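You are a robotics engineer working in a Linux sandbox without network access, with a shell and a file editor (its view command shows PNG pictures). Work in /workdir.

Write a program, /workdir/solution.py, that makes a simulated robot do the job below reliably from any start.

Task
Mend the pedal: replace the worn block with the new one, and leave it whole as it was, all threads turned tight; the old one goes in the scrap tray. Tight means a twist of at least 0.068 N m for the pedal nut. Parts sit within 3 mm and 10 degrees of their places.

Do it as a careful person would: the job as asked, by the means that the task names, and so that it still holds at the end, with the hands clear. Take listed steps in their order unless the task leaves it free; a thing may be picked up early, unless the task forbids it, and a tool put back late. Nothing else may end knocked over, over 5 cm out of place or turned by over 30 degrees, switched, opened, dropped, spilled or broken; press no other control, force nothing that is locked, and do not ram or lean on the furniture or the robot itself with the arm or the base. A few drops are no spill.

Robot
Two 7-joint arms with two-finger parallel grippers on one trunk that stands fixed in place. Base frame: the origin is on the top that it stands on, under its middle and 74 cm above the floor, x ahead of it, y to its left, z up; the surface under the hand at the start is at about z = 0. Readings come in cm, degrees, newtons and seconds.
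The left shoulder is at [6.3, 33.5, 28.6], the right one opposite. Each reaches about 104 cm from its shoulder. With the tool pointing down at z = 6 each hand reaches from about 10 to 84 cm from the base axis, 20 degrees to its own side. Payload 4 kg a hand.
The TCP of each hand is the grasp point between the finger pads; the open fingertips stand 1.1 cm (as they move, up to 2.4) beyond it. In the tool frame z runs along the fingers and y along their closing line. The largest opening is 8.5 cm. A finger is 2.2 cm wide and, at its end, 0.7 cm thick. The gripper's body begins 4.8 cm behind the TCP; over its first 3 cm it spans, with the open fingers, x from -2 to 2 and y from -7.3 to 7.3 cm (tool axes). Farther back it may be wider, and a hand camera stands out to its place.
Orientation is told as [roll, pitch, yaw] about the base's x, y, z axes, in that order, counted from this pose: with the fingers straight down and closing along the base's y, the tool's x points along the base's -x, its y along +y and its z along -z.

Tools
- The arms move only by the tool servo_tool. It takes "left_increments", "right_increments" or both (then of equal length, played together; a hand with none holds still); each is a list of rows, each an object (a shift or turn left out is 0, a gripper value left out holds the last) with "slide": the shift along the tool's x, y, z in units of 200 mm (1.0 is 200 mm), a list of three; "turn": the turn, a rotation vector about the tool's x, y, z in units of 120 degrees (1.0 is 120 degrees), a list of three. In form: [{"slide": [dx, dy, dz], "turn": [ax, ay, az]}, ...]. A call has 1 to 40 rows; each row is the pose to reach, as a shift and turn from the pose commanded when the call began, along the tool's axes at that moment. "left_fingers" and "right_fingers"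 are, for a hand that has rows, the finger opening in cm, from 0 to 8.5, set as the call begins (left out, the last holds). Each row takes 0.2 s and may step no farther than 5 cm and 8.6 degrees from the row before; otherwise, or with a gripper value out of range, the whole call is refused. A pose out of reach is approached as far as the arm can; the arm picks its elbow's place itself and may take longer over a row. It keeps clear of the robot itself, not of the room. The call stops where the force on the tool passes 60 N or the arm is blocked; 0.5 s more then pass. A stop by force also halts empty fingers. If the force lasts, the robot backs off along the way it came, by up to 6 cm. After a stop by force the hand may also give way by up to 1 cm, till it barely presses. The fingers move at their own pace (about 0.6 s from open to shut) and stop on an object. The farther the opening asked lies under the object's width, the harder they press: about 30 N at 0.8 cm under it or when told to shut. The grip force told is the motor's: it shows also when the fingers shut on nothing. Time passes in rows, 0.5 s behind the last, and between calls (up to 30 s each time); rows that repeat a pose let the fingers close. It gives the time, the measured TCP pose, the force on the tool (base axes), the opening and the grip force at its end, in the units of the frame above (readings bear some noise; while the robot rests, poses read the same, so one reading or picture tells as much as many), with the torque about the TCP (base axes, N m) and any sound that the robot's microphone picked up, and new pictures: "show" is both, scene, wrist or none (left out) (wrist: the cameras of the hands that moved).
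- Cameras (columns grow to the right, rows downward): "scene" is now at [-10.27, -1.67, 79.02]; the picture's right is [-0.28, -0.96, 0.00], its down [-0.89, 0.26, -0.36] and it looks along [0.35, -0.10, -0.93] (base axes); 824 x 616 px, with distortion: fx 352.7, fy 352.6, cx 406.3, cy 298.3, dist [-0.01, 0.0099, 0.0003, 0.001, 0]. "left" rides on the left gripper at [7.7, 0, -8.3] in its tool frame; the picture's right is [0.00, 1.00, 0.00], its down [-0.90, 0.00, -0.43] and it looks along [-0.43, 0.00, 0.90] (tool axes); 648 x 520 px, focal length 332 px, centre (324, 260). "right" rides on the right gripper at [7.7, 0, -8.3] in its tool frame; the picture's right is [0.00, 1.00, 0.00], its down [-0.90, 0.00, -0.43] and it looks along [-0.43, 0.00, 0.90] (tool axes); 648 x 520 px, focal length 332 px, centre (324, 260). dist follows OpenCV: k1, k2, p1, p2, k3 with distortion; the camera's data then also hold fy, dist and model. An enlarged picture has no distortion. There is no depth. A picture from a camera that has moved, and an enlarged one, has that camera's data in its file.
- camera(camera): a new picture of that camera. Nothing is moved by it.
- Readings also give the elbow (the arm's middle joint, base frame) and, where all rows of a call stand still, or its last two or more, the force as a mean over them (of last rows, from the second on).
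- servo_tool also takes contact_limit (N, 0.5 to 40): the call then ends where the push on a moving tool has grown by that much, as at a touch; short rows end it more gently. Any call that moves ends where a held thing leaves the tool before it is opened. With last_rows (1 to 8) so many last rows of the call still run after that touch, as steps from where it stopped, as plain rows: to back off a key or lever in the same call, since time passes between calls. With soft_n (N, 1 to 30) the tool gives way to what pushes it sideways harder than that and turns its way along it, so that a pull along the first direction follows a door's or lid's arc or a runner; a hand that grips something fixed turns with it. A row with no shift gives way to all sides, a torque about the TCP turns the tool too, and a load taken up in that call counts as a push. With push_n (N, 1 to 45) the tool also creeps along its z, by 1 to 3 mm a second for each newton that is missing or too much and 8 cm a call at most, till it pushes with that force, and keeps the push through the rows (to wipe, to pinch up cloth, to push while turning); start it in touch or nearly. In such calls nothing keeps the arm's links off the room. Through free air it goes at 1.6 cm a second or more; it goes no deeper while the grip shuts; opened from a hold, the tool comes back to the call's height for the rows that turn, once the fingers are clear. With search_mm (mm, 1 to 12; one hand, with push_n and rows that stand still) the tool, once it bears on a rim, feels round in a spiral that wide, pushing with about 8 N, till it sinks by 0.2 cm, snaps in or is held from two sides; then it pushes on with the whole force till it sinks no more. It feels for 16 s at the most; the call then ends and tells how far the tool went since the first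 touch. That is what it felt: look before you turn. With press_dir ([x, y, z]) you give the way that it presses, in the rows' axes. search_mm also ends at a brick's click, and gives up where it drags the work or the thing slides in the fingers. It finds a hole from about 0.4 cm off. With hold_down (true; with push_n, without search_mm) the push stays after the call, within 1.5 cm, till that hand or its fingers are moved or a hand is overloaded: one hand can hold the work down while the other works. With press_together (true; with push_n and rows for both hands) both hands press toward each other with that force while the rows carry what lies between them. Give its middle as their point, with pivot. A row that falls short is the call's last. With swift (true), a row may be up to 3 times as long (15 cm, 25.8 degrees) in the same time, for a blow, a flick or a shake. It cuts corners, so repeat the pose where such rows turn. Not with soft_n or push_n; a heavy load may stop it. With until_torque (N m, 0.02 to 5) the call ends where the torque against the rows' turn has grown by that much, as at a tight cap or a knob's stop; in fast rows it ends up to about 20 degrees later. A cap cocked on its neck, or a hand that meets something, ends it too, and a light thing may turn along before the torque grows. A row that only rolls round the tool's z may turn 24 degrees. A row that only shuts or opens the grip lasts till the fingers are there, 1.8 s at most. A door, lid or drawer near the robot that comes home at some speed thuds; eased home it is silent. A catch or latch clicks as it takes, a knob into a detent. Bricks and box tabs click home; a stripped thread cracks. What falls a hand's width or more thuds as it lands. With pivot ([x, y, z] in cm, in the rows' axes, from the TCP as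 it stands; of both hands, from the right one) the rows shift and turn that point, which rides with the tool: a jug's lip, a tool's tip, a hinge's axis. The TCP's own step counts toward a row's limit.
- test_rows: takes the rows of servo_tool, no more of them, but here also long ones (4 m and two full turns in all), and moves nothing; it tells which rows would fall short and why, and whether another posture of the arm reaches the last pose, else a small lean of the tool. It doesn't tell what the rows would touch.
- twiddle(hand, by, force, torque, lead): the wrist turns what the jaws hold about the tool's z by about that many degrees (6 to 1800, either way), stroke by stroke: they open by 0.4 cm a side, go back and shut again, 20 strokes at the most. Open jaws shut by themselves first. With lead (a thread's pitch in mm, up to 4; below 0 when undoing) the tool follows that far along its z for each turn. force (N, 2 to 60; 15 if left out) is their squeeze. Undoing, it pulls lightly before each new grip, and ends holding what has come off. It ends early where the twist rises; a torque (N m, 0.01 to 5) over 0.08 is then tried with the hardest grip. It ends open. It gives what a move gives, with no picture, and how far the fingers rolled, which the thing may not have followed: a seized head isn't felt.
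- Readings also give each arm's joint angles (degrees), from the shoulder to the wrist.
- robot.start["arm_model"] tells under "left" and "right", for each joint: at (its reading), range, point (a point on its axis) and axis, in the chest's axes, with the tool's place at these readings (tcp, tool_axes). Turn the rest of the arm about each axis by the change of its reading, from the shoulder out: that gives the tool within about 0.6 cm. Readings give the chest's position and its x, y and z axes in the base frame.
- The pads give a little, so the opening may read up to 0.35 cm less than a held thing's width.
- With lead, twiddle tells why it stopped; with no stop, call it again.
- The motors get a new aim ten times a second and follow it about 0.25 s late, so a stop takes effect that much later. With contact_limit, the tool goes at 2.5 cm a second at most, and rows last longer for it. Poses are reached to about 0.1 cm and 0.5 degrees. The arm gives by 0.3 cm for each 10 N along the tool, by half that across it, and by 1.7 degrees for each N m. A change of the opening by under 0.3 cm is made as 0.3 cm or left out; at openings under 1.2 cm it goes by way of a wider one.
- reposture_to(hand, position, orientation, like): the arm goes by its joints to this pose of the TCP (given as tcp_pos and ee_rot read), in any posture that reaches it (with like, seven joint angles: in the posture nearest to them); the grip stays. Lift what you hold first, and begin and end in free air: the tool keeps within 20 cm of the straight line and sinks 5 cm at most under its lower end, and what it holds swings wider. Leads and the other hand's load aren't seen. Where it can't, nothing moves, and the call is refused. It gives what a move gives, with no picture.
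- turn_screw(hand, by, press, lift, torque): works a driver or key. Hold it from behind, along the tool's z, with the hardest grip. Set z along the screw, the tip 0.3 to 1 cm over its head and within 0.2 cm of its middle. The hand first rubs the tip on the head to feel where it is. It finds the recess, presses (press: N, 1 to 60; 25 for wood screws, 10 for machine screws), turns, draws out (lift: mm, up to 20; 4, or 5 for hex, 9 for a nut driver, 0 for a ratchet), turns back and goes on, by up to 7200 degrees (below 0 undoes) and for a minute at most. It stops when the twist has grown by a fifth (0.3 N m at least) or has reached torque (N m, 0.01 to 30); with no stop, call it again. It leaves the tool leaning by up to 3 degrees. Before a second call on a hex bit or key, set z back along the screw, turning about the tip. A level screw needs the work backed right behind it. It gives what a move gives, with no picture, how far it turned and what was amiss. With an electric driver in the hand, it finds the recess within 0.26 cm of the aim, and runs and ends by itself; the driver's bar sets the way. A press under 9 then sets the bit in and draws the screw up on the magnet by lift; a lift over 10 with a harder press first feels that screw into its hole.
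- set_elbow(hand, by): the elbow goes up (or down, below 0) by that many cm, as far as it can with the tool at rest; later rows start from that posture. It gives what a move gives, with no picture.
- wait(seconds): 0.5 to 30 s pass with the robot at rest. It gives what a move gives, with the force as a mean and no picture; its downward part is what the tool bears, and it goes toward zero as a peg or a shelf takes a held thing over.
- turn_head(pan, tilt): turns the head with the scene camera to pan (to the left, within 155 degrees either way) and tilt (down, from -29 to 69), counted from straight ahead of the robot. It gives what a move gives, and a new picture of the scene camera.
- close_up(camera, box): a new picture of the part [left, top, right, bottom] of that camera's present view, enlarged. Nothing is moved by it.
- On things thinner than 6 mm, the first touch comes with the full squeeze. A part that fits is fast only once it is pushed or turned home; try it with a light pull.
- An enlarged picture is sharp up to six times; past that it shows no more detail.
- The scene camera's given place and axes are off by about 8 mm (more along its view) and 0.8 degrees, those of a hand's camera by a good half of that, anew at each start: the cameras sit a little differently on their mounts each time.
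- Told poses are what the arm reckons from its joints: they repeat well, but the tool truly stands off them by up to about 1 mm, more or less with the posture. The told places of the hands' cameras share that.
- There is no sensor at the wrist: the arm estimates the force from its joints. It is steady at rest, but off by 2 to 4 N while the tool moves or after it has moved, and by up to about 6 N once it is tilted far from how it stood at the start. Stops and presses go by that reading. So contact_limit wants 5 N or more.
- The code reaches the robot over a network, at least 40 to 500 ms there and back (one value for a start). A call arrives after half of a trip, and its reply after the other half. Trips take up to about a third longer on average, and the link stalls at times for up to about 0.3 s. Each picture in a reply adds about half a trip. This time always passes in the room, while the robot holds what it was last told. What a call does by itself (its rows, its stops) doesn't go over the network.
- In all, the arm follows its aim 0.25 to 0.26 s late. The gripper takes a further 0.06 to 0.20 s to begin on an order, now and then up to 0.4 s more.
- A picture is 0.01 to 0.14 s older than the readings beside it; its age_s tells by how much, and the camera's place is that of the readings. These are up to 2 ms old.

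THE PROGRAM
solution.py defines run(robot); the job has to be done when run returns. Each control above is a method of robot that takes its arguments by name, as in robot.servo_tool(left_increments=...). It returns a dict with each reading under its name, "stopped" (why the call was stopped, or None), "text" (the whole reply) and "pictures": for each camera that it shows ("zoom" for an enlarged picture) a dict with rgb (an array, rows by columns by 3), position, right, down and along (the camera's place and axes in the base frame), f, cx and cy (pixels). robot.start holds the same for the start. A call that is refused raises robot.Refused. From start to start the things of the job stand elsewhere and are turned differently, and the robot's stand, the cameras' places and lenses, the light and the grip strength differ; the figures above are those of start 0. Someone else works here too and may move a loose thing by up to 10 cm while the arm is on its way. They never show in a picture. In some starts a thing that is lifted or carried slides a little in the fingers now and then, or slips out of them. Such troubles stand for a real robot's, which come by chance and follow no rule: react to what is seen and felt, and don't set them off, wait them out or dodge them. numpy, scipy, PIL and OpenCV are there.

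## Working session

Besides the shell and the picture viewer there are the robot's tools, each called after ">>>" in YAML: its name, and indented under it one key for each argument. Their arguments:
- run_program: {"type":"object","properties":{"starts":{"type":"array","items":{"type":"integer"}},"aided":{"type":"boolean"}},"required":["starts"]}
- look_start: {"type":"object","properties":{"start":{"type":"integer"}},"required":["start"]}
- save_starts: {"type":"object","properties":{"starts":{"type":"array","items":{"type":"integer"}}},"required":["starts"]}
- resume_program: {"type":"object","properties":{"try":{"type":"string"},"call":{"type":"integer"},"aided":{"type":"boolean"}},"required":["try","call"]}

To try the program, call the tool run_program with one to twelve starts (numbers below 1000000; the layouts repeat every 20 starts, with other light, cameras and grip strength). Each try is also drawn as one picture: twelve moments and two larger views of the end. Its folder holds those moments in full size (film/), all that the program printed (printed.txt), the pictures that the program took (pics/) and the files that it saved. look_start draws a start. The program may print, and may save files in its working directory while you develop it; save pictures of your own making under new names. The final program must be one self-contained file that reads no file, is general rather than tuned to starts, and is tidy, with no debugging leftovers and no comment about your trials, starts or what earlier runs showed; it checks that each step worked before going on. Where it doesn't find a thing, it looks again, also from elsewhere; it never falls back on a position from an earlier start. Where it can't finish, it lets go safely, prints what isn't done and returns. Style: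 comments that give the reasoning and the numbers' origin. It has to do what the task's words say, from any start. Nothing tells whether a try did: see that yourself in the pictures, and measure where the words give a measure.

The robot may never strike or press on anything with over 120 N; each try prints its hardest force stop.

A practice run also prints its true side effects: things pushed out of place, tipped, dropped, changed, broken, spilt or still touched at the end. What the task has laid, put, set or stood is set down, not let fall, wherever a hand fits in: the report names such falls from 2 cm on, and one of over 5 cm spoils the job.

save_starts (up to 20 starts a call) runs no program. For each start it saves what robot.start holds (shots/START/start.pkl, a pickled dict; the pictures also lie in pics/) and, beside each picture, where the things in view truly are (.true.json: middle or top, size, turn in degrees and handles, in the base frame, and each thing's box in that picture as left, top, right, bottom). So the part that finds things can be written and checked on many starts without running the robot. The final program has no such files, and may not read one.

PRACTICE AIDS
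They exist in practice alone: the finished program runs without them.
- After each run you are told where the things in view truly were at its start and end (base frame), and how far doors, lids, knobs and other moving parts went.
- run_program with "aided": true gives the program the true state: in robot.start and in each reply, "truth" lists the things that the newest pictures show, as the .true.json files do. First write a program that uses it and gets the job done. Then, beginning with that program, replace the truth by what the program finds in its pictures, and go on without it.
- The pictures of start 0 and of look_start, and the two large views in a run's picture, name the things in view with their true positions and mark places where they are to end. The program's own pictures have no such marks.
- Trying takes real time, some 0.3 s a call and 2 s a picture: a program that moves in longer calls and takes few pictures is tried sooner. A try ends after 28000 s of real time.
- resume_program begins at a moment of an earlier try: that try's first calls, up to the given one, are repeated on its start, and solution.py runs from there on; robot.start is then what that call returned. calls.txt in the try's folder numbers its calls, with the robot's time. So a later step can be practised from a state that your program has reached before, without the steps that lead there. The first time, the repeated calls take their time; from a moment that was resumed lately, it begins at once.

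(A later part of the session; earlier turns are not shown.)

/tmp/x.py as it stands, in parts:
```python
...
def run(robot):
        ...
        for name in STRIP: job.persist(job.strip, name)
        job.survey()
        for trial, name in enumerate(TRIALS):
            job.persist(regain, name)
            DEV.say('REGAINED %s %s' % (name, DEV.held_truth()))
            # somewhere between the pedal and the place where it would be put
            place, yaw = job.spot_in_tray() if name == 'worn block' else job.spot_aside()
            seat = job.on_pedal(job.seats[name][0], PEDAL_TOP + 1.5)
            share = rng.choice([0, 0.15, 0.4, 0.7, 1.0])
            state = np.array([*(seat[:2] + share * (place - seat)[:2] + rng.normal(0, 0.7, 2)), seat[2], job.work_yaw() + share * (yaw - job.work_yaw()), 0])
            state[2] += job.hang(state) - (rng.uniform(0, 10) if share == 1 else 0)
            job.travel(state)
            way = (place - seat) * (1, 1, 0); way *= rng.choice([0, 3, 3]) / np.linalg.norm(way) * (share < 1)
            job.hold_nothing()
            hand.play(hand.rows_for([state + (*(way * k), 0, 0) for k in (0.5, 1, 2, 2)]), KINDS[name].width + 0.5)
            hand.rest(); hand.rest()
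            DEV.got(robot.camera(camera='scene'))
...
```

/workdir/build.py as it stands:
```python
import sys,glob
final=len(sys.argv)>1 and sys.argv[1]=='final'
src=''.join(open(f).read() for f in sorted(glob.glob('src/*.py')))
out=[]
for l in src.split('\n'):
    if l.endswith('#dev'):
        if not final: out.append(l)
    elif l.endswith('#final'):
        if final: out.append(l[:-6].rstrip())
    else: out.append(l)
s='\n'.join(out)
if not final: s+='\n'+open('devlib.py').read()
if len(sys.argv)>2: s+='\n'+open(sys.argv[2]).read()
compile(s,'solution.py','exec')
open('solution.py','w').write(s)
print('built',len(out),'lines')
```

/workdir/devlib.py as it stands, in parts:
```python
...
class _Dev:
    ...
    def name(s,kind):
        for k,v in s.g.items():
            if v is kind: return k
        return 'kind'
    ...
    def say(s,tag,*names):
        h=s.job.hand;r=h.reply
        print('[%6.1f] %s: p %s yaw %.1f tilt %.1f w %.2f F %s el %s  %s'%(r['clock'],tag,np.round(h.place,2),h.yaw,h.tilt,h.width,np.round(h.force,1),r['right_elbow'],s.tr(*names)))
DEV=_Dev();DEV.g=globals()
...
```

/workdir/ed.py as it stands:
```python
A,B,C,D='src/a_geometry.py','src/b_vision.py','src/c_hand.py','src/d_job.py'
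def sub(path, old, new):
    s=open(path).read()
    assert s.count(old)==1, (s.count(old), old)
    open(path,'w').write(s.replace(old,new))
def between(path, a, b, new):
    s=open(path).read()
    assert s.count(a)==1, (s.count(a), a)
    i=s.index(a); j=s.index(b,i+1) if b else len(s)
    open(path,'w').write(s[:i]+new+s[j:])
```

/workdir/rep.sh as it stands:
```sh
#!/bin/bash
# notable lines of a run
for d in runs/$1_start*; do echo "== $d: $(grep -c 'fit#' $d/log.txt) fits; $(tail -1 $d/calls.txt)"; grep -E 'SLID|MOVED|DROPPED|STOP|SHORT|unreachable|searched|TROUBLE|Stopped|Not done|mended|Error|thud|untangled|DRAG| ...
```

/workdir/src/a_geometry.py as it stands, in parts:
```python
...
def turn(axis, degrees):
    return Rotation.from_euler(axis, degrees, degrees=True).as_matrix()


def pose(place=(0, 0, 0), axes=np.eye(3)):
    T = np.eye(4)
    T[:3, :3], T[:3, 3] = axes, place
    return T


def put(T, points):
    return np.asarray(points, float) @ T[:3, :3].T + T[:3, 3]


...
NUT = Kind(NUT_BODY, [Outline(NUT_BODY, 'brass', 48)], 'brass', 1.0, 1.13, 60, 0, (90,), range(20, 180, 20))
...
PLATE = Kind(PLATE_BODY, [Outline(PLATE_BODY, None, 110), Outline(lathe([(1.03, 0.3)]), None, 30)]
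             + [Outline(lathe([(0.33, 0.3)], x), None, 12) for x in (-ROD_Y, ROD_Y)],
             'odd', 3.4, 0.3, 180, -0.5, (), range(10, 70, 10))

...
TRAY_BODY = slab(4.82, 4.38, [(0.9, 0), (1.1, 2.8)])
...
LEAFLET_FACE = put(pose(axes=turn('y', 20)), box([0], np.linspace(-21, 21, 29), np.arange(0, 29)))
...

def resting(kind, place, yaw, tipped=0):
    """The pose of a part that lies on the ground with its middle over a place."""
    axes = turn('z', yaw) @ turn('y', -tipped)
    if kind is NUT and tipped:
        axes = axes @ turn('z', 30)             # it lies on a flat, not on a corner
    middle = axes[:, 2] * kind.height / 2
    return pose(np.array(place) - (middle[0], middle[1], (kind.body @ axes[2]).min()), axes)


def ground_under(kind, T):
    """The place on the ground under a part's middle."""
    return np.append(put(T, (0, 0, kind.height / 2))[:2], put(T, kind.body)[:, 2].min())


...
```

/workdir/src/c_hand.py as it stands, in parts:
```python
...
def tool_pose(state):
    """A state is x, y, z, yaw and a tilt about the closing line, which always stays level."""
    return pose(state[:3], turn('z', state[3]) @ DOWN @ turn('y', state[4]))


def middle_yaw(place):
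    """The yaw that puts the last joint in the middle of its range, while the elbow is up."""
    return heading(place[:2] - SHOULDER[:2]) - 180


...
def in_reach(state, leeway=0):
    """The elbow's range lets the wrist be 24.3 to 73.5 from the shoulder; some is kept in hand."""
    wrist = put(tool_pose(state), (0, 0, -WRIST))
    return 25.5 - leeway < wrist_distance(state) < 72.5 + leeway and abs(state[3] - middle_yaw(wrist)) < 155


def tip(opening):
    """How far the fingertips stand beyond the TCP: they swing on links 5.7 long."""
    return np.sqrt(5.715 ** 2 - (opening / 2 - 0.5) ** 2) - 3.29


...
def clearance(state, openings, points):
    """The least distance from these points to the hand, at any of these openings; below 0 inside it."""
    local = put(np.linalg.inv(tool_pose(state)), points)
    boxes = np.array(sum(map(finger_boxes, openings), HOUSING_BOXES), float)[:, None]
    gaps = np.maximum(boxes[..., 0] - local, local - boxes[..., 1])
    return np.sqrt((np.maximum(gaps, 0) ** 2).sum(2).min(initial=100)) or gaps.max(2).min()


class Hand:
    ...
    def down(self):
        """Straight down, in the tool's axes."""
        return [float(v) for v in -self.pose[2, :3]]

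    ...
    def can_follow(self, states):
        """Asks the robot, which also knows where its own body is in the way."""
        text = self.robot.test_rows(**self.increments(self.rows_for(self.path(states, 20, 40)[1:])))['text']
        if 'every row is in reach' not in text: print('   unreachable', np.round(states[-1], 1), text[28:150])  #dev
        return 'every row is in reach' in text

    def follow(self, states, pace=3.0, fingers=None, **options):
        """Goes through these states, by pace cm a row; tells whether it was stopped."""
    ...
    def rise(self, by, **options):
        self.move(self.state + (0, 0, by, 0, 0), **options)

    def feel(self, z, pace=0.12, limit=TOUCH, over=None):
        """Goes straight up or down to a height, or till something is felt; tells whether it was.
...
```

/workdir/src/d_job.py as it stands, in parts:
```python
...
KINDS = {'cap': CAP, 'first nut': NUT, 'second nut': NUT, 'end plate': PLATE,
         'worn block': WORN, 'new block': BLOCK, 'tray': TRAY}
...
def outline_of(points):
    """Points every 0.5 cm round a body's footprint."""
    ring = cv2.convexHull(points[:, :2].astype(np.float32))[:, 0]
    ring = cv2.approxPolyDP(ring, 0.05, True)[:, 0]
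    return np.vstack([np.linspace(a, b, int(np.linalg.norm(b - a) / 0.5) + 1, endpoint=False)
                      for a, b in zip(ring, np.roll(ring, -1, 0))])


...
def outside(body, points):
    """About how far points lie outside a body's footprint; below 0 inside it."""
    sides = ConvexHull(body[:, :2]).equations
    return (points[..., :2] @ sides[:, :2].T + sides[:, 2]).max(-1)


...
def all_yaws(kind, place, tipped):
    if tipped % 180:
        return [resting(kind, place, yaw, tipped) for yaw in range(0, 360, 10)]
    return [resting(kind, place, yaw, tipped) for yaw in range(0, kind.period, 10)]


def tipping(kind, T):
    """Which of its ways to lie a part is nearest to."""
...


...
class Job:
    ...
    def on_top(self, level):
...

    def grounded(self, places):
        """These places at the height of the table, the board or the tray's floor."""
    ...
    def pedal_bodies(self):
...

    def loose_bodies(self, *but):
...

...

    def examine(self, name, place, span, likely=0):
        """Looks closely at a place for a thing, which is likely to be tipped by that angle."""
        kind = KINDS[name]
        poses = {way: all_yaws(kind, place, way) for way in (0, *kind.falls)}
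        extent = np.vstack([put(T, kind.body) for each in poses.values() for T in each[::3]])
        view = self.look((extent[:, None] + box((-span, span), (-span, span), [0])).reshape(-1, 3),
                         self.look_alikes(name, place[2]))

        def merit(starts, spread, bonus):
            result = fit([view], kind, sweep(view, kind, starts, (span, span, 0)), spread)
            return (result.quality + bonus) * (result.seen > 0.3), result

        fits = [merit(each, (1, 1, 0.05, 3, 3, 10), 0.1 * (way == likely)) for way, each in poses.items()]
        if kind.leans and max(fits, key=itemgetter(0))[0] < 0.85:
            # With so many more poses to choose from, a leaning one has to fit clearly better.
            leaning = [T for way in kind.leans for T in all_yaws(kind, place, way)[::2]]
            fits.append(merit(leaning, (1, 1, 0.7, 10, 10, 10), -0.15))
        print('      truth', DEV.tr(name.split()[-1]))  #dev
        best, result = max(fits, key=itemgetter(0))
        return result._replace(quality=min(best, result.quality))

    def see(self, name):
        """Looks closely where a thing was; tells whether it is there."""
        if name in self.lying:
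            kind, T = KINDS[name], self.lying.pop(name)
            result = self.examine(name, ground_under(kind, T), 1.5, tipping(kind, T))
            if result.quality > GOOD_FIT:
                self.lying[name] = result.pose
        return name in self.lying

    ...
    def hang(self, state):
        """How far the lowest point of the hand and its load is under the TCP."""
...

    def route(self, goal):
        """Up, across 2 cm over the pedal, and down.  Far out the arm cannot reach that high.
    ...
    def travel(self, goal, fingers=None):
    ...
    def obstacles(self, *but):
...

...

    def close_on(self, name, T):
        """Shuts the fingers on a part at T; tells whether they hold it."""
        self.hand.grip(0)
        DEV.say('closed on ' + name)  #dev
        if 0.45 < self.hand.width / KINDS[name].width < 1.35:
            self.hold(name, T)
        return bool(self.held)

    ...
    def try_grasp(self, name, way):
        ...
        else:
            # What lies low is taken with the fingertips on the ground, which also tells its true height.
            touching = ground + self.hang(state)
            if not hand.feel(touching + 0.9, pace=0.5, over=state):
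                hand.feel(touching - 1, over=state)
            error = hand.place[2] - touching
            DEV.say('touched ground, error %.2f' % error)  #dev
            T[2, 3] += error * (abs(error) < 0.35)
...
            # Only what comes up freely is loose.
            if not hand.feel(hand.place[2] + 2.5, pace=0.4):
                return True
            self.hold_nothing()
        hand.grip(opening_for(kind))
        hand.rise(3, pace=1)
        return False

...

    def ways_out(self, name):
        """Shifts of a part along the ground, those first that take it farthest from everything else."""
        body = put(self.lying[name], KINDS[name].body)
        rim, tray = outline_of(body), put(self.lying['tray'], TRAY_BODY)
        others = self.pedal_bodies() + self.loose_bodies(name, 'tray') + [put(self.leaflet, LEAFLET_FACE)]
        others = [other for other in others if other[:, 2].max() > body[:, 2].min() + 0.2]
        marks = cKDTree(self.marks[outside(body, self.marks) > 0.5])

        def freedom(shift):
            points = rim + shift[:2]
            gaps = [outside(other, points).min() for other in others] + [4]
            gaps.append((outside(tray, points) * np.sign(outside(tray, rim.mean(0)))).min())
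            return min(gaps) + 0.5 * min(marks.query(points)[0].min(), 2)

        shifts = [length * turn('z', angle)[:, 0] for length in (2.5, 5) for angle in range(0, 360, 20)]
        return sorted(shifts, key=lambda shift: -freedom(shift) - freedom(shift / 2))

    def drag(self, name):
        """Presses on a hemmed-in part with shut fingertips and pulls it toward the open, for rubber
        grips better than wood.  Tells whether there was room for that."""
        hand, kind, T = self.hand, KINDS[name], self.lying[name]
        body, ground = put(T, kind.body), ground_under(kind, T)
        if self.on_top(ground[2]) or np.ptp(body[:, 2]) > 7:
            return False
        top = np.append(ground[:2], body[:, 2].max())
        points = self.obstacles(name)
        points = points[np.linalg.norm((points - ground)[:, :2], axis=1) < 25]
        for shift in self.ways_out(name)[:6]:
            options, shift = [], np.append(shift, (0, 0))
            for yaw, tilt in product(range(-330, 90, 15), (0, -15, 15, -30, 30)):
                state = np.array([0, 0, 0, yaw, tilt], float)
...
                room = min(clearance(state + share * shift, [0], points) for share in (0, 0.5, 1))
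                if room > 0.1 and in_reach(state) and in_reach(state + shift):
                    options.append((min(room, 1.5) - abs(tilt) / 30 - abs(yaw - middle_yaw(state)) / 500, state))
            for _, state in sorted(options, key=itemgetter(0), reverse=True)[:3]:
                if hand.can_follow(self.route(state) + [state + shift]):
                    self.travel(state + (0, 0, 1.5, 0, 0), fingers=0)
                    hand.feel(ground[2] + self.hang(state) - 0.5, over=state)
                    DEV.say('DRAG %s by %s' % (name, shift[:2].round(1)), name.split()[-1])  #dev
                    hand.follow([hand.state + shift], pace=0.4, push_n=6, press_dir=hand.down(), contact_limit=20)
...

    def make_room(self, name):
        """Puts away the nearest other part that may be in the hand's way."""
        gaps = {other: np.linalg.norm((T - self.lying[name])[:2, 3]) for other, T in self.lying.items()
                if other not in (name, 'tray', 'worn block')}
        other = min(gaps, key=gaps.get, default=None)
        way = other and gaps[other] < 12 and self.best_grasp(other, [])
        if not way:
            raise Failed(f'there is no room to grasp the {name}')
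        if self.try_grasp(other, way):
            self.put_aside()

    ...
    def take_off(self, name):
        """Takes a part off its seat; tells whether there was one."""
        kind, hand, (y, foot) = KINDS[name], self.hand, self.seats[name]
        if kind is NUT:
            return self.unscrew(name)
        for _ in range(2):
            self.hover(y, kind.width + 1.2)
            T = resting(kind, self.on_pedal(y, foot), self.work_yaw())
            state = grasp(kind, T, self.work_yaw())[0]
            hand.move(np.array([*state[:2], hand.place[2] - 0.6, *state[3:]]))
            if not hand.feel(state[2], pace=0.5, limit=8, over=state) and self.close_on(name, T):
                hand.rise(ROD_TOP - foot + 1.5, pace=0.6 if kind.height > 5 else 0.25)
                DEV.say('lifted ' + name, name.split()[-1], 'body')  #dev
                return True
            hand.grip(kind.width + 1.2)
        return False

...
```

>>> run_program:
  starts: [10,12,15,19]
  aided: true

```text
start 10: the program ran to its end; ended at 741 s after 382 calls; force stops 0; side effects: none; picture: runs/037_start10/film.png
truly, at the start (base frame, cm): rubber block middle [23.5, 11.3, 9.4], turned -90.0 degrees; new block middle [29.2, 19.1, 4.7], turned -31.0 degrees; end plate middle [23.5, 8.0, 13.3], turned -90.0 degrees; pedal nut middle [23.5, 11.3, 14.0], turned -90.0 degrees; pedal nut middle [23.5, 4.7, 14.0], turned -90.0 degrees; pedal cap middle [23.5, 8.0, 14.2], turned -90.0 degrees; worn block middle [23.5, 4.7, 9.4], turned -90.0 degrees; ped scrap top [23.0, -8.5, 1.3], turned -90.0 degrees; pedal leaflet middle [47.5, 1.2, 13.3], turned -88.0 degrees; scrap tray middle [23.0, -8.5, 2.3], turned -90.0 degrees; pedal body middle [23.5, 8.0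, 7.5], turned -90.0 degrees; pedal board middle [23.0, 8.0, 0.8], turned -90.0 degrees
truly, at the end (base frame, cm): rubber block middle [23.5, 11.3, 9.4], turned -90.0 degrees; new block middle [29.2, 19.1, 4.7], turned -31.0 degrees; end plate middle [18.1, 19.1, 1.1], turned -60.0 degrees; pedal nut middle [16.9, 0.1, 1.5], turned -179.0 degrees; pedal nut middle [26.1, 27.0, 1.5], turned 59.0 degrees; pedal cap middle [21.1, 27.1, 1.6], turned -120.0 degrees; worn block middle [23.5, 4.7, 9.4], turned -90.0 degrees; ped scrap top [23.0, -8.5, 1.3], turned -90.0 degrees; pedal body middle [23.5, 8.0, 7.5], turned -90.0 degrees; pedal leaflet middle [47.5, 1.2, 13.3], turned -88.0 degrees; pedal board middle [23.0, 8.0, 0.8], turned -90.0 degrees; scrap tray middle [23.0, -8.5, 2.3], turned -90.0 degrees
The pedal is fine

start 12: the program ran to its end; ended at 577 s after 332 calls; force stops 0; side effects: none; picture: runs/037_start12/film.png
truly, at the start (base frame, cm): rubber block middle [28.5, 16.3, 9.4], turned -90.0 degrees; new block middle [27.1, 20.8, 4.7], turned -97.0 degrees; end plate middle [28.5, 13.0, 13.3], turned -90.0 degrees; pedal nut middle [28.5, 16.3, 14.0], turned -90.0 degrees; pedal nut middle [28.5, 9.7, 14.0], turned -90.0 degrees; pedal cap middle [28.5, 13.0, 14.2], turned -90.0 degrees; worn block middle [28.5, 9.7, 9.4], turned -90.0 degrees; ped scrap top [28.0, -3.5, 1.3], turned -90.0 degrees; pedal leaflet middle [55.0, 5.1, 13.3], turned -81.0 degrees; scrap tray middle [28.0, -3.5, 2.3], turned -90.0 degrees; pedal body middle [28.5, 13.0, 7.5], turned -90.0 degrees; pedal board middle [28.0, 13.0, 0.8], turned -90.0 degrees
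truly, at the end (base frame, cm): rubber block middle [28.5, 16.3, 9.4], turned -90.0 degrees; new block middle [27.1, 20.8, 4.7], turned -97.0 degrees; end plate middle [23.1, 30.1, 1.1], turned -89.0 degrees; pedal nut middle [27.8, -12.9, 0.6], turned 0.0 degrees; pedal nut middle [34.1, 25.1, 1.5], turned 91.0 degrees; pedal cap middle [31.1, 31.1, 1.6], turned -120.0 degrees; worn block middle [28.5, 9.7, 9.4], turned -90.0 degrees; ped scrap top [28.0, -3.5, 1.3], turned -90.0 degrees; pedal body middle [28.5, 13.0, 7.5], turned -90.0 degrees; pedal leaflet middle [55.0, 5.1, 13.3], turned -81.0 degrees; pedal board middle [28.0, 13.0, 0.8], turned -90.0 degrees; scrap tray middle [28.0, -3.5, 2.3], turned -90.0 degrees
The pedal is fine

start 15: the program ran to its end; ended at 635 s after 302 calls; force stops 0; side effects: none; picture: runs/037_start15/film.png
truly, at the start (base frame, cm): rubber block middle [28.5, 6.3, 9.4], turned -90.0 degrees; new block middle [34.6, 21.9, 4.7], turned 76.0 degrees; end plate middle [28.5, 3.0, 13.3], turned -90.0 degrees; pedal nut middle [28.5, 6.3, 14.0], turned -90.0 degrees; pedal nut middle [28.5, -0.3, 14.0], turned -90.0 degrees; pedal cap middle [28.5, 3.0, 14.2], turned -90.0 degrees; worn block middle [28.5, -0.3, 9.4], turned -90.0 degrees; ped scrap top [28.0, -13.5, 1.3], turned -90.0 degrees; pedal leaflet middle [51.8, 8.1, 13.3], turned -89.0 degrees; scrap tray middle [28.0, -13.5, 2.3], turned -90.0 degrees; pedal body middle [28.5, 3.0, 7.5], turned -90.0 degrees; pedal board middle [28.0, 3.0, 0.8], turned -90.0 degrees
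truly, at the end (base frame, cm): rubber block middle [28.6, 6.3, 9.4], turned -89.0 degrees; new block middle [34.6, 21.9, 4.7], turned 76.0 degrees; end plate middle [23.0, 14.1, 1.1], turned 90.0 degrees; pedal nut middle [25.1, 29.2, 0.6], turned 0.0 degrees; pedal nut middle [34.0, 14.0, 1.5], turned -120.0 degrees; pedal cap middle [23.0, 23.1, 1.6], turned -90.0 degrees; worn block middle [28.6, -0.3, 9.4], turned -90.0 degrees; ped scrap top [28.0, -13.5, 1.3], turned -90.0 degrees; pedal leaflet middle [51.8, 8.1, 13.3], turned -89.0 degrees; pedal body middle [28.6, 3.0, 7.5], turned -90.0 degrees; pedal board middle [28.0, 3.0, 0.8], turned -90.0 degrees; scrap tray middle [28.0, -13.5, 2.3], turned -90.0 degrees
The pedal is fine

start 19: the program ran to its end; ended at 704 s after 376 calls; force stops 0; side effects: none; picture: runs/037_start19/film.png
truly, at the start (base frame, cm): rubber block middle [28.5, 11.3, 9.4], turned -90.0 degrees; new block middle [29.9, 16.7, 4.7], turned -134.0 degrees; end plate middle [28.5, 8.0, 13.3], turned -90.0 degrees; pedal nut middle [28.5, 11.3, 14.0], turned -90.0 degrees; pedal nut middle [28.5, 4.7, 14.0], turned -90.0 degrees; pedal cap middle [28.5, 8.0, 14.2], turned -90.0 degrees; worn block middle [28.5, 4.7, 9.4], turned -90.0 degrees; ped scrap top [28.0, -8.5, 1.3], turned -90.0 degrees; pedal leaflet middle [49.4, 9.8, 13.3], turned -89.0 degrees; scrap tray middle [28.0, -8.5, 2.3], turned -90.0 degrees; pedal body middle [28.5, 8.0, 7.5], turned -90.0 degrees; pedal board middle [28.0, 8.0, 0.8], turned -90.0 degrees
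truly, at the end (base frame, cm): rubber block middle [27.9, 10.9, 9.4], turned -90.0 degrees; new block middle [23.9, -0.9, 4.7], turned -90.0 degrees; end plate middle [33.7, 8.3, 1.1], turned -92.0 degrees; pedal nut middle [20.9, 18.1, 1.5], turned 89.0 degrees; pedal nut middle [30.0, -18.0, 0.6], turned 0.0 degrees; pedal cap middle [32.9, 27.1, 1.6], turned -60.0 degrees; worn block middle [28.0, 4.3, 9.4], turned -91.0 degrees; ped scrap top [28.0, -8.5, 1.3], turned -90.0 degrees; pedal body middle [27.9, 7.7, 7.5], turned -89.0 degrees; scrap tray middle [28.0, -8.5, 2.3], turned -90.0 degrees; pedal board middle [28.0, 8.0, 0.8], turned -90.0 degrees; pedal leaflet middle [49.4, 9.8, 13.3], turned -89.0 degrees
Stopped there is no room to grasp the end plate
```

```bash
cd /workdir && sed -i 's/|REGAINED//' rep.sh && ./rep.sh 037 200 24
```

```text
== runs/037_start10: 187 fits; 382 740.3 s camera
   HEARD ['heard: thud']
INJECT 0 end plate share 1.00 from [ 17.   18.   12.9 -60.    0. ] -> end plate [17.0, 18.1, 1.1] y-59 t0 | pedal [23.5  8. ]
INJECT 1 end plate share 0.15 from [ 22.9   7.8  18.7 -85.7   0. ] -> end plate [16.0, 7.6, 1.1] y-88 t0 | pedal [23.5  8. ]
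[ 459.2] DRAG end plate by [-4.7  1.7]: p [16.46  7.7   3.47] yaw -0.0 tilt -15.4 w 0.00 F [-1.   2.4 -0.2] el [17.41, -6.99, 59.71]  end plate [16.0, 7.6, 1.1] y-88 t0
   MOVED end plate [16.   7.6  1.1] -> [12.2  9.3  1. ] y-70 t0 at 462.6 tcp [11.83, 9.43, 3.25]
[ 464.7] DRAGGED: p [11.85  9.37  7.66] yaw -0.2 tilt -15.0 w 0.00 F [-0.9  0.4 -1.5] el [15.49, -7.91, 60.98]  end plate [12.1, 9.3, 0.8] y-71 t16
[ 588.3] DRAG end plate by [1.3 2.2]: p [11.86  9.4   3.23] yaw -59.9 tilt -0.1 w 0.00 F [-0.7  1.2  1.6] el [21.39, -7.93, 58.59]  end plate [12.1, 9.2, 0.8] y-72 t16
   MOVED end plate [12.1  9.2  0.8] -> [13.  11.3  1.1] y-73 t22 at 590.5 tcp [12.89, 11.55, 3.42]
[ 592.3] DRAGGED: p [13.23 11.56  6.78] yaw -59.9 tilt -0.1 w 0.00 F [-2.6  2.   0.4] el [22.21, -9.43, 59.4]  end plate [13.2, 11.3, 1.1] y-71 t0
   HEARD ['heard: thud']
INJECT 2 end plate share 0.70 from [ 20.6  16.8  18.8 -69.1   0. ] -> end plate [18.7, 20.1, 1.1] y-72 t0 | pedal [23.5  8. ]
   HEARD ['heard: thud']
INJECT 3 end plate share 1.00 from [ 17.2  19.7  15.7 -60.    0. ] -> end plate [17.3, 19.6, 1.1] y-59 t0 | pedal [23.5  8. ]
   FALSE STOP at 3.98, on to 5.79
   HEARD ['heard: thud']
INJECT 4 end plate share 1.00 from [ 18.9  18.9  14.8 -60.    0. ] -> end plate [18.9, 18.8, 1.1] y-59 t0 | pedal [23.5  8. ]
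== runs/037_start12: 73 fits; 332 577.4 s camera
   HEARD ['heard: thud']
INJECT 0 end plate share 0.70 from [ 24.4  24.2  18.7 -90.1   0. ] -> end plate [24.4, 24.2, 1.1] y-90 t0 | pedal [28.4 13. ]
[ 429.5] DRAG end plate by [-2.5  4.3]: p [24.4  24.25  3.6 ] yaw -60.2 tilt 0.0 w 0.00 F [ 0.3 -0.1  0.3] el [25.02, -2.71, 50.7]  end plate [24.4, 24.3, 1.1] y-90 t0
   MOVED end plate [24.4 24.3  1.1] -> [22.4 27.9  1.1] y-90 t0 at 432.6 tcp [22.0, 28.55, 3.6]
[ 434.4] DRAGGED: p [21.86 28.49  7.24] yaw -59.9 tilt 0.1 w 0.00 F [ 0.2 -1.2 -1.3] el [22.4, -0.71, 50.02]  end plate [22.4, 27.9, 1.1] y-90 t0
   HEARD ['heard: thud']
INJECT 1 end plate share 1.00 from [ 22.4  29.9  12.3 -90.    0. ] -> end plate [22.5, 29.8, 1.1] y-89 t0 | pedal [28.4 13. ]
INJECT 2 end plate share 0.70 from [ 25.4  25.2  18.8 -90.1   0. ] -> end plate [23.1, 25.0, 1.1] y-107 t180 | pedal [28.4 13. ]
INJECT 3 end plate share 1.00 from [ 22.5  29.9   9.4 -90.    0. ] -> end plate [22.5, 29.3, 1.1] y-89 t180 | pedal [28.4 13. ]
INJECT 4 end plate share 1.00 from [ 23.6  30.2  11.4 -90.    0. ] -> end plate [23.6, 30.3, 1.1] y-89 t180 | pedal [28.4 13. ]
== runs/037_start15: 93 fits; 302 634.6 s camera
INJECT 0 end plate share 0.40 from [ 27.2   6.6  18.7 -78.1   0. ] -> end plate [19.7, 6.9, 1.1] y-168 t180 | pedal [28.6  2.9]
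INJECT 1 end plate share 1.00 from [ 22.8  13.   11.6 -90.    0. ] -> end plate [22.8, 13.1, 1.1] y91 t180 | pedal [28.6  2.9]
   FALSE STOP at 3.94, on to 5.71
INJECT 2 end plate share 1.00 from [ 21.2  15.7  12.4 -90.    0. ] -> end plate [21.1, 15.6, 1.1] y90 t180 | pedal [28.6  2.9]
   HEARD ['heard: thud']
INJECT 3 end plate share 1.00 from [ 24.   13.6  15.3 -90.    0. ] -> end plate [24.1, 13.5, 1.1] y90 t180 | pedal [28.6  2.9]
INJECT 4 end plate share 0.15 from [ 28.2   3.8  18.7 -90.2   0. ] -> end plate [28.1, 4.0, 14.3] y90 t179 | pedal [28.6  2.9]
   FALSE STOP at 17.49, on to 18.45
   SLID end plate [-0.   -0.07  1.65] t180 -> [-0.01 -0.    2.05] t179 at 615.3 (held 6.3 s)
   SLIDSEEN end plate [-0.07 -0.01  2.29] rot [0.1 0.1 0.2] q 0.89 after 0.44 end plate foot~[-0.01 -0.    2.3 ] t179 (hand tilt 0)
== runs/037_start19: 228 fits; 376 704.1 s camera
   HEARD ['heard: thud']
INJECT 0 end plate share 0.15 from [ 26.9  11.7  18.6 -94.6   0. ] -> end plate [25.5, 16.5, 2.6] y-97 t20 | pedal [28.4  8. ]
[ 434.9] DRAG end plate by [-0.9  4.9]: p [25.8  16.53  5.03] yaw -195.1 tilt 15.1 w 0.00 F [-1.8  0.5  1.8] el [10.69, -2.4, 57.09]  end plate [25.6, 16.5, 2.7] y-97 t21
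   MOVED end plate [25.6 16.5  2.7] -> [25.2 19.1  1.1] y-98 t0 at 438.1 tcp [25.03, 21.39, 3.67]
[ 440.5] DRAGGED: p [24.93 21.41 10.43] yaw -195.1 tilt 15.0 w 0.00 F [-1.3 -1.1 -1. ] el [10.11, -2.2, 56.98]  end plate [25.2, 19.1, 1.1] y-98 t0
[ 461.7] DRAG end plate by [0.9 4.9]: p [25.04 19.12  3.52] yaw -30.1 tilt 0.2 w 0.00 F [0.1 0.1 1. ] el [26.6, -6.01, 53.42]  end plate [25.2, 19.1, 1.1] y-98 t0
   MOVED end plate [25.2 19.1  1.1] -> [25.6 22.2  1.1] y-99 t0 at 464.9 tcp [26.01, 24.04, 3.51]
[ 466.7] DRAGGED: p [25.99 24.08  7.25] yaw -30.1 tilt 0.2 w 0.00 F [ 0.  -0.2 -0.5] el [25.89, -4.19, 51.99]  end plate [25.6, 22.2, 1.1] y-99 t0
[ 503.8] DRAG end plate by [-0.9  4.9]: p [25.52 22.16  3.52] yaw -89.9 tilt 0.0 w 0.00 F [-0.6 -0.3  0.5] el [22.91, -3.11, 52.91]  end plate [25.6, 22.2, 1.1] y-99 t0
   MOVED end plate [25.6 22.2  1.1] -> [25.1 25.6  1.1] y-99 t0 at 507.0 tcp [24.73, 27.04, 3.49]
[ 508.9] DRAGGED: p [24.67 27.1   7.29] yaw -89.9 tilt 0.1 w 0.00 F [-1.  -0.7 -0.5] el [21.38, -1.31, 51.51]  end plate [25.1, 25.6, 1.1] y-99 t0
INJECT 1 end plate share 0.00 from [ 29.5   8.   18.7 -90.2   0. ] -> end plate [33.3, 8.4, 2.5] y-91 t117 | pedal [28.4  8. ]
   STOP stopped in row 9 (right hand): the held thing left the tool; the commanded pose is now the measured one
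[ 641.9] DROPPED end plate: p [28.37  8.12 17.18] yaw -90.5 tilt -0.1 w 0.00 F [-0.4 -0.5 -0.2] el [22.09, -18.0, 64.42]  
   TROUBLE make_room <- pick_up <- regain <- persist <run_path>.Failed: there is no room to grasp the end plate
   TROUBLE make_room <- pick_up <- regain <- persist <run_path>.Failed: there is no room to grasp the end plate
   TROUBLE make_room <- pick_up <- regain <- persist <run_path>.Failed: there is no room to grasp the end plate
   TROUBLE make_room <- pick_up <- regain <- persist <- run <run_path>.Failed: there is no room to grasp the end plate
Stopped there is no room to grasp the end plate
```

```bash
cd /workdir && python3 - <<'E'
from ed import *
between(D,'    def ways_out(self, name):','    def make_room(self, name):','''    def ways_out(self, name):
        """The shifts along level ground that take a part farther from everything else, the best first."""
        body = put(self.lying[name], KINDS[name].body)
        rim, tray = outline_of(body), put(self.lying['tray'], TRAY_BODY)
        others = self.pedal_bodies() + self.loose_bodies(name, 'tray') + [put(self.leaflet, LEAFLET_FACE)]
        others = [other for other in others if other[:, 2].max() > body[:, 2].min() + 0.2]
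        marks = cKDTree(self.marks[outside(body, self.marks) > 0.5])

        def freedom(shift):
            points = rim + shift[:2]
            gaps = [outside(other, points).min() for other in others]
            gaps.append((outside(tray, points) * np.sign(outside(tray, rim.mean(0)))).min())
            step = np.ptp(self.grounded(body + shift)[:, 2])
            return min(*gaps, 4) + 0.5 * min(marks.query(points)[0].min(), 2) - 3 * step

        shifts = [length * turn('z', angle)[:, 0] for length in (2.5, 5) for angle in range(0, 360, 20)]
        shifts = [shift for shift in shifts if freedom(shift / 2) > freedom(0 * shift) - 0.2]
        return sorted(shifts, key=freedom, reverse=True)

    def drag(self, name):
        """Presses on a hemmed-in part with shut fingertips and pulls it toward the open, for rubber
        grips better than wood.  Tells whether there was room for that."""
        hand, kind, T = self.hand, KINDS[name], self.lying[name]
        body, ground = put(T, kind.body), ground_under(kind, T)
        if self.on_top(ground[2]) or np.ptp(body[:, 2]) > 7:
            return False
        top, points, options = np.append(ground[:2], body[:, 2].max()), self.obstacles(name), []
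        for yaw, tilt in product(range(-330, 90, 15), (0, -15, 15, -30, 30)):
            state = np.array([0, 0, 0, yaw, tilt], float)
            state[:3] = top - put(tool_pose(state), (-1.1 * np.sign(tilt), 0, tip(0)))      # its lower corner
            room = clearance(state, [0], points)
            if room > 0.1 and in_reach(state):
                options.append((min(room, 1.5) - abs(tilt) / 30 - abs(yaw - middle_yaw(state)) / 500, state))
        for shift, (_, state) in product(self.ways_out(name), sorted(options, key=itemgetter(0), reverse=True)[:20]):
            end = state + (*shift, 0, 0)
            if (in_reach(end) and min(clearance(each, [0], points) for each in ((state + end) / 2, end)) > 0.1
                    and hand.can_follow(self.route(state) + [end])):
                self.travel(state + (0, 0, 1.5, 0, 0), fingers=0)
                hand.feel(ground[2] + self.hang(state) - 0.5, over=state)
                DEV.say('DRAG %s by %s' % (name, shift[:2].round(1)), name.split()[-1])  #dev
                hand.follow([hand.state + end - state], pace=0.4, push_n=6, press_dir=hand.down(), contact_limit=20)
                hand.rise(state[2] + 4 - hand.place[2], pace=1)
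                self.lying[name] = pose(shift) @ T
                self.see(name)
                DEV.say('DRAGGED', name.split()[-1])  #dev
                return True
        return False

''')
sub(D,'''            if not hand.feel(state[2], pace=0.5, limit=8, over=state) and self.close_on(name, T):
''','''            # Anything of another width would be the pedal itself.
            if not hand.feel(state[2], pace=0.5, limit=8, over=state) and self.close_on(name, T, 0.86, 1.1):
''')
sub(D,'''    def close_on(self, name, T):
        """Shuts the fingers on a part at T; tells whether they hold it."""''','''    def close_on(self, name, T, least, most):
        """Shuts the fingers on a part at T; tells whether they stopped between these shares of its width."""''')
sub(D,"        if 0.45 < self.hand.width / KINDS[name].width < 1.35:","        if least < self.hand.width / KINDS[name].width < most:")
sub(D,'''        if hand.place[2] - self.hang(hand.state) < put(T, kind.body)[:, 2].max() - 0.1 and self.close_on(name, T):
''','''        astride = hand.place[2] - self.hang(hand.state) < put(T, kind.body)[:, 2].max() - 0.1
        if astride and self.close_on(name, T, 0.45, 1.35):         # a tipped cap is only half as wide
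''')
sub(D,'''            leaning = [T for way in kind.leans for T in all_yaws(kind, place, way)[::2]]
''','''            leaning = [resting(kind, place, yaw, way, spin)
                       for yaw, way, spin in product(range(0, 360, 20), kind.leans, (0, 90)[:1 + (kind is PLATE)])]
''')
sub(A,'''def resting(kind, place, yaw, tipped=0):
    """The pose of a part that lies on the ground with its middle over a place."""
    axes = turn('z', yaw) @ turn('y', -tipped)
    if kind is NUT and tipped:
        axes = axes @ turn('z', 30)             # it lies on a flat, not on a corner
''','''def resting(kind, place, yaw, tipped=0, spin=0):
    """The pose of a part that lies on the ground with its middle over a place."""
    if kind is NUT and tipped:
        spin = 30                               # it lies on a flat, not on a corner
    axes = turn('z', yaw) @ turn('y', -tipped) @ turn('z', spin)
''')
sub(A,"(), range(10, 70, 10))","(), range(10, 90, 10))")
E
awk '/INJECT 1/,0' runs/037_start19/log.txt | grep -v truth | cut -c1-130 | head -24;  awk '/DRAGGED/,0' runs/037_start10/log.txt | grep -v truth | cut -c1-130 | head -30
```

```text
INJECT 1 end plate share 0.00 from [ 29.5   8.   18.7 -90.2   0. ] -> end plate [33.3, 8.4, 2.5] y-91 t117 | pedal [28.4  8. ]
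      fit#84 PLATE q 0.18 seen 1.00 at [ 36.09 -10.69   0.85] yaw 98.8 tilt 0.5
      fit#85 PLATE q 0.45 seen 1.00 at [ 32.89 -12.98   4.51] yaw 85.3 tilt 59.4
      fit#86 PLATE q 0.19 seen 1.00 at [ 26.04 -13.74   0.85] yaw 0.1 tilt 0.8
      fit#87 PLATE q 0.26 seen 1.00 at [ 24.17 -12.8    4.62] yaw 90.3 tilt 60.0
      fit#88 PLATE q 0.20 seen 0.46 at [28.52 12.06  0.85] yaw -0.2 tilt 0.0
      fit#89 PLATE q 0.30 seen 0.54 at [26.11  7.01  3.89] yaw 80.1 tilt 28.9
      fit#90 PLATE q 0.28 seen 0.54 at [26.11  7.69  3.65] yaw 83.6 tilt 0.1
      fit#91 PLATE q 0.25 seen 0.53 at [26.34  5.2   7.53] yaw 85.0 tilt 61.3
      fit#92 PLATE q 0.17 seen 1.00 at [26.13 -4.74  1.22] yaw 9.5 tilt 0.2
      fit#93 PLATE q 0.27 seen 1.00 at [25.15 -3.04  5.59] yaw 139.1 tilt 60.0
      fit#94 PLATE q 0.18 seen 1.00 at [ 33.28 -13.77   0.85] yaw -0.9 tilt 1.5
      fit#95 PLATE q 0.33 seen 1.00 at [ 32.85 -12.38   4.87] yaw 124.5 tilt 60.4
      fit#96 PLATE q 0.23 seen 0.46 at [31.39  7.11  0.85] yaw 89.8 tilt 0.2
      fit#97 PLATE q 0.26 seen 0.59 at [31.88  8.01  1.78] yaw -79.7 tilt 10.0
      fit#98 PLATE q 0.26 seen 0.40 at [30.98  7.63  3.65] yaw 90.4 tilt 0.2
      fit#99 PLATE q 0.28 seen 0.57 at [31.58  8.28  4.79] yaw 99.7 tilt 6.4
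      fit#100 PLATE q 0.16 seen 0.60 at [32.13  8.01  0.84] yaw 101.2 tilt 0.8
      fit#101 PLATE q 0.22 seen 0.56 at [31.8   8.02  2.23] yaw -79.7 tilt 18.9
      fit#102 PLATE q 0.21 seen 0.58 at [31.72  8.39  3.65] yaw 100.2 tilt 0.3
      fit#103 PLATE q 0.22 seen 0.57 at [31.59  8.31  4.71] yaw 100.1 tilt 8.6
      fit#104 PLATE q 0.23 seen 1.00 at [29.75 -4.88  0.85] yaw 170.9 tilt 0.3
      fit#105 PLATE q 0.27 seen 1.00 at [31.01 -3.26  4.53] yaw 41.7 tilt 61.0
      fit#106 PLATE q 0.20 seen 0.99 at [28.51  8.13 14.13] yaw 90.2 tilt 1.7
[ 464.7] DRAGGED: p [11.85  9.37  7.66] yaw -0.2 tilt -15.0 w 0.00 F [-0.9  0.4 -1.5] el [15.49, -7.91, 60.98]  end plate [12.1, 9
   grasp end plate [ 12.    9.3   2.3 -70.    0. ] 0.0 merit 3.5
      fit#57 PLATE q 0.87 seen 1.00 at [12.08  9.27  0.46] yaw 109.0 tilt 6.4
      fit#58 PLATE q 0.44 seen 1.00 at [12.16  9.22  0.06] yaw 109.5 tilt 1.2
      fit#59 PLATE q 0.38 seen 0.66 at [12.14 10.5   3.28] yaw -59.9 tilt 47.4
      fit#60 PLATE q 0.49 seen 0.41 at [11.76  9.42  0.02] yaw 108.9 tilt 0.7
      fit#61 PLATE q 0.66 seen 0.40 at [12.17  9.4   2.33] yaw 104.4 tilt 17.8
      fit#62 PLATE q 0.33 seen 0.39 at [23.36  4.58  0.91] yaw 9.2 tilt 0.4
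      fit#63 PLATE q 0.25 seen 0.68 at [21.16  4.9   4.76] yaw 97.5 tilt 59.0
      fit#64 PLATE q 0.15 seen 0.68 at [20.98  8.43  3.72] yaw 90.2 tilt 0.1
      fit#65 PLATE q 0.29 seen 0.58 at [21.37  6.04  7.91] yaw 74.1 tilt 54.1
      fit#66 PLATE q 0.16 seen 1.00 at [ 21.35 -13.69   0.92] yaw -0.4 tilt 0.6
      fit#67 PLATE q 0.35 seen 1.00 at [ 21.8  -12.8    4.78] yaw 108.8 tilt 60.8
      fit#68 PLATE q 0.15 seen 1.00 at [21.08 -4.83  0.92] yaw 8.6 tilt 0.5
      fit#69 PLATE q 0.24 seen 1.00 at [20.23 -1.49  5.18] yaw 83.0 tilt 64.4
      fit#70 PLATE q 0.23 seen 1.00 at [18.31 -6.9   0.92] yaw 81.2 tilt 0.3
      fit#71 PLATE q 0.17 seen 1.00 at [ 17.6  -12.23   4.95] yaw 51.9 tilt 59.5
      fit#72 PLATE q 0.25 seen 1.00 at [28.31 -7.59  1.17] yaw 100.9 tilt 0.5
      fit#73 PLATE q 0.21 seen 1.00 at [27.54 -4.73  3.86] yaw 118.7 tilt 40.8
      fit#74 PLATE q 0.25 seen 1.00 at [24.72 -4.85  0.92] yaw 171.0 tilt 0.8
      fit#75 PLATE q 0.24 seen 1.00 at [25.7  -3.42  4.51] yaw 39.1 tilt 58.9
      fit#76 PLATE q 0.27 seen 0.30 at [11.57 27.14  0.92] yaw 89.8 tilt 0.9
      fit#77 PLATE q 0.62 seen 1.00 at [15.75 28.86  4.94] yaw -87.2 tilt 59.6
      fit#78 PLATE q 0.10 seen 1.00 at [31.39  9.64  0.92] yaw 90.1 tilt 0.5
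      fit#79 PLATE q 0.16 seen 1.00 at [35.01 11.74  4.65] yaw 22.6 tilt 63.0
      fit#80 PLATE q 0.20 seen 1.00 at [ 24.49 -13.7    0.92] yaw 0.6 tilt 1.0
      fit#81 PLATE q 0.43 seen 1.00 at [ 26.43 -12.79   4.84] yaw 120.1 tilt 59.4
      fit#82 PLATE q 0.35 seen 1.00 at [ 30.89 -10.75   0.92] yaw 81.1 tilt 1.5
      fit#83 PLATE q 0.35 seen 1.00 at [ 26.37 -12.85   4.73] yaw 98.2 tilt 59.9
      fit#84 PLATE q 0.34 seen 1.00 at [23.29  8.02 14.21] yaw 89.6 tilt 0.7
```

```bash
cd /workdir && python3 - <<'E'
from ed import *
sub(D,'''    def examine(self, name, place, span, likely=0):
        """Looks closely at a place for a thing, which is likely to be tipped by that angle."""
        kind = KINDS[name]
''','''    def examine(self, name, place, span, last=None):
        """Looks closely at a place for a thing, which is likely to lie as it was last seen."""
        kind = KINDS[name]
        last = resting(kind, place, 0) if last is None else last
''')
sub(D,"0.1 * (way == likely))","0.1 * (way == tipping(kind, last)))")
sub(D,"fits.append(merit(leaning, (1,","fits.append(merit(leaning + [last], (1,")
sub(D,"ground_under(kind, T), 1.5, tipping(kind, T))","ground_under(kind, T), 1.5, T)")
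E
(echo "SEED=1; STRIP=['cap','first nut','second nut']; TRIALS=['end plate']*6"; sed 's/rng.choice(\[0, 0.15, 0.4, 0.7, 1.0\])/rng.choice([0, 0, 0.15, 0.15, 0.4, 0.7])/' drop.py) > /tmp/x.py && python3 build.py dev /tmp/x.py
```

```text
built 1679 lines
```

>>> run_program:
  starts: [19,2,5,7]
  aided: true

```text
start 19: the program ran to its end; ended at 1628 s after 620 calls; force stops 0; side effects: none; picture: runs/038_start19/film.png
truly, at the start (base frame, cm): rubber block middle [28.5, 11.3, 9.4], turned -90.0 degrees; new block middle [29.9, 16.7, 4.7], turned -134.0 degrees; end plate middle [28.5, 8.0, 13.3], turned -90.0 degrees; pedal nut middle [28.5, 11.3, 14.0], turned -90.0 degrees; pedal nut middle [28.5, 4.7, 14.0], turned -90.0 degrees; pedal cap middle [28.5, 8.0, 14.2], turned -90.0 degrees; worn block middle [28.5, 4.7, 9.4], turned -90.0 degrees; ped scrap top [28.0, -8.5, 1.3], turned -90.0 degrees; pedal leaflet middle [49.4, 9.8, 13.3], turned -89.0 degrees; scrap tray middle [28.0, -8.5, 2.3], turned -90.0 degrees; pedal body middle [28.5, 8.0, 7.5], turned -90.0 degrees; pedal board middle [28.0, 8.0, 0.8], turned -90.0 degrees
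truly, at the end (base frame, cm): rubber block middle [28.5, 11.3, 9.4], turned -90.0 degrees; new block middle [29.9, 16.7, 4.7], turned -134.0 degrees; end plate middle [17.7, 15.5, 0.9], turned -109.0 degrees; pedal nut middle [30.9, -19.0, 0.6], turned 0.0 degrees; pedal nut middle [23.5, 18.3, 1.5], turned 81.0 degrees; pedal cap middle [33.0, 26.1, 1.6], turned -120.0 degrees; worn block middle [28.5, 4.7, 9.4], turned -90.0 degrees; ped scrap top [22.9, -9.8, 1.3], turned -89.0 degrees; pedal body middle [28.5, 8.0, 7.5], turned -90.0 degrees; pedal board middle [28.0, 8.0, 0.8], turned -90.0 degrees; pedal leaflet middle [49.4, 9.8, 13.3], turned -89.0 degrees; scrap tray middle [22.9, -9.8, 2.3], turned -89.0 degrees
Stopped there is no room to grasp the end plate

start 2: the program ran to its end; ended at 1999 s after 825 calls; force stops 0; side effects: none; picture: runs/038_start2/film.png
truly, at the start (base frame, cm): rubber block middle [28.5, 6.3, 9.4], turned -90.0 degrees; new block middle [35.2, 3.7, 4.7], turned 100.0 degrees; end plate middle [28.5, 3.0, 13.3], turned -90.0 degrees; pedal nut middle [28.5, 6.3, 14.0], turned -90.0 degrees; pedal nut middle [28.5, -0.3, 14.0], turned -90.0 degrees; pedal cap middle [28.5, 3.0, 14.2], turned -90.0 degrees; worn block middle [28.5, -0.3, 9.4], turned -90.0 degrees; ped scrap top [28.0, -13.5, 1.3], turned -90.0 degrees; pedal leaflet middle [53.2, 8.8, 13.3], turned -100.0 degrees; scrap tray middle [28.0, -13.5, 2.3], turned -90.0 degrees; pedal body middle [28.5, 3.0, 7.5], turned -90.0 degrees; pedal board middle [28.0, 3.0, 0.8], turned -90.0 degrees
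truly, at the end (base frame, cm): rubber block middle [28.5, 6.2, 9.4], turned -90.0 degrees; new block middle [35.2, 3.7, 4.7], turned 99.0 degrees; end plate middle [33.7, 3.4, 2.6], turned -82.0 degrees; pedal nut middle [33.9, 21.0, 1.5], turned 0.0 degrees; pedal nut middle [27.9, 20.0, 1.5], turned 59.0 degrees; pedal cap middle [34.0, 15.9, 1.6], turned -150.0 degrees; worn block middle [28.5, -0.4, 9.4], turned -90.0 degrees; ped scrap top [30.4, -10.8, 1.3], turned -84.0 degrees; pedal body middle [28.5, 2.9, 7.5], turned -90.0 degrees; scrap tray middle [30.4, -10.8, 2.3], turned -84.0 degrees; pedal board middle [28.0, 3.0, 0.8], turned -90.0 degrees; pedal leaflet middle [53.2, 8.8, 13.3], turned -100.0 degrees
Stopped the end plate could not be picked up

start 5: the program ran to its end; ended at 579 s after 279 calls; force stops 0; side effects: none; picture: runs/038_start5/film.png
truly, at the start (base frame, cm): rubber block middle [28.5, 11.3, 9.4], turned -90.0 degrees; new block middle [34.3, 16.7, 4.7], turned 158.0 degrees; end plate middle [28.5, 8.0, 13.3], turned -90.0 degrees; pedal nut middle [28.5, 11.3, 14.0], turned -90.0 degrees; pedal nut middle [28.5, 4.7, 14.0], turned -90.0 degrees; pedal cap middle [28.5, 8.0, 14.2], turned -90.0 degrees; worn block middle [28.5, 4.7, 9.4], turned -90.0 degrees; ped scrap top [28.0, -8.5, 1.3], turned -90.0 degrees; pedal leaflet middle [53.2, 6.1, 13.3], turned -87.0 degrees; pedal body middle [28.5, 8.0, 7.5], turned -90.0 degrees; scrap tray middle [28.0, -8.5, 2.3], turned -90.0 degrees; pedal board middle [28.0, 8.0, 0.8], turned -90.0 degrees
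truly, at the end (base frame, cm): rubber block middle [28.5, 11.4, 9.4], turned -90.0 degrees; new block middle [34.3, 16.8, 4.7], turned 158.0 degrees; end plate middle [19.6, 18.4, 1.1], turned -112.0 degrees; pedal nut middle [33.9, 28.0, 1.5], turned 91.0 degrees; pedal nut middle [23.0, 26.1, 1.5], turned 30.0 degrees; pedal cap middle [33.9, 23.8, 1.6], turned -118.0 degrees; worn block middle [28.4, 4.8, 9.4], turned -90.0 degrees; ped scrap top [28.0, -8.5, 1.3], turned -90.0 degrees; pedal body middle [28.4, 8.1, 7.5], turned -90.0 degrees; pedal board middle [28.0, 8.0, 0.8], turned -90.0 degrees; scrap tray middle [28.0, -8.5, 2.3], turned -90.0 degrees; pedal leaflet middle [53.2, 6.1, 13.3], turned -87.0 degrees
Stopped a part slipped out of the fingers

start 7: the program ran to its end; ended at 523 s after 258 calls; force stops 0; side effects: ped plate is still touched; picture: runs/038_start7/film.png
truly, at the start (base frame, cm): rubber block middle [23.5, 21.3, 9.4], turned -90.0 degrees; new block middle [24.5, 9.9, 4.7], turned -1.0 degrees; end plate middle [23.5, 18.0, 13.3], turned -90.0 degrees; pedal nut middle [23.5, 21.3, 14.0], turned -90.0 degrees; pedal nut middle [23.5, 14.7, 14.0], turned -90.0 degrees; pedal cap middle [23.5, 18.0, 14.2], turned -90.0 degrees; worn block middle [23.5, 14.7, 9.4], turned -90.0 degrees; ped scrap top [23.0, 1.5, 1.3], turned -90.0 degrees; pedal leaflet middle [47.0, 8.5, 13.3], turned -92.0 degrees; scrap tray middle [23.0, 1.5, 2.3], turned -90.0 degrees; pedal body middle [23.5, 18.0, 7.5], turned -90.0 degrees; pedal board middle [23.0, 18.0, 0.8], turned -90.0 degrees
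truly, at the end (base frame, cm): rubber block middle [23.5, 21.3, 9.4], turned -90.0 degrees; new block middle [24.5, 9.9, 4.7], turned -1.0 degrees; end plate middle [10.8, 18.6, 17.1], turned -49.0 degrees; pedal nut middle [31.0, -16.0, 0.6], turned -121.0 degrees; pedal cap middle [29.0, 30.0, 1.6], turned 180.0 degrees; worn block middle [23.5, 14.7, 9.4], turned -90.0 degrees; ped scrap top [23.0, 1.5, 1.3], turned -90.0 degrees; pedal body middle [23.5, 18.0, 7.5], turned -90.0 degrees; pedal board middle [23.0, 18.0, 0.8], turned -90.0 degrees; scrap tray middle [23.0, 1.5, 2.3], turned -90.0 degrees; pedal leaflet middle [47.0, 8.5, 13.3], turned -92.0 degrees
Stopped the arm did not get where it was sent
```

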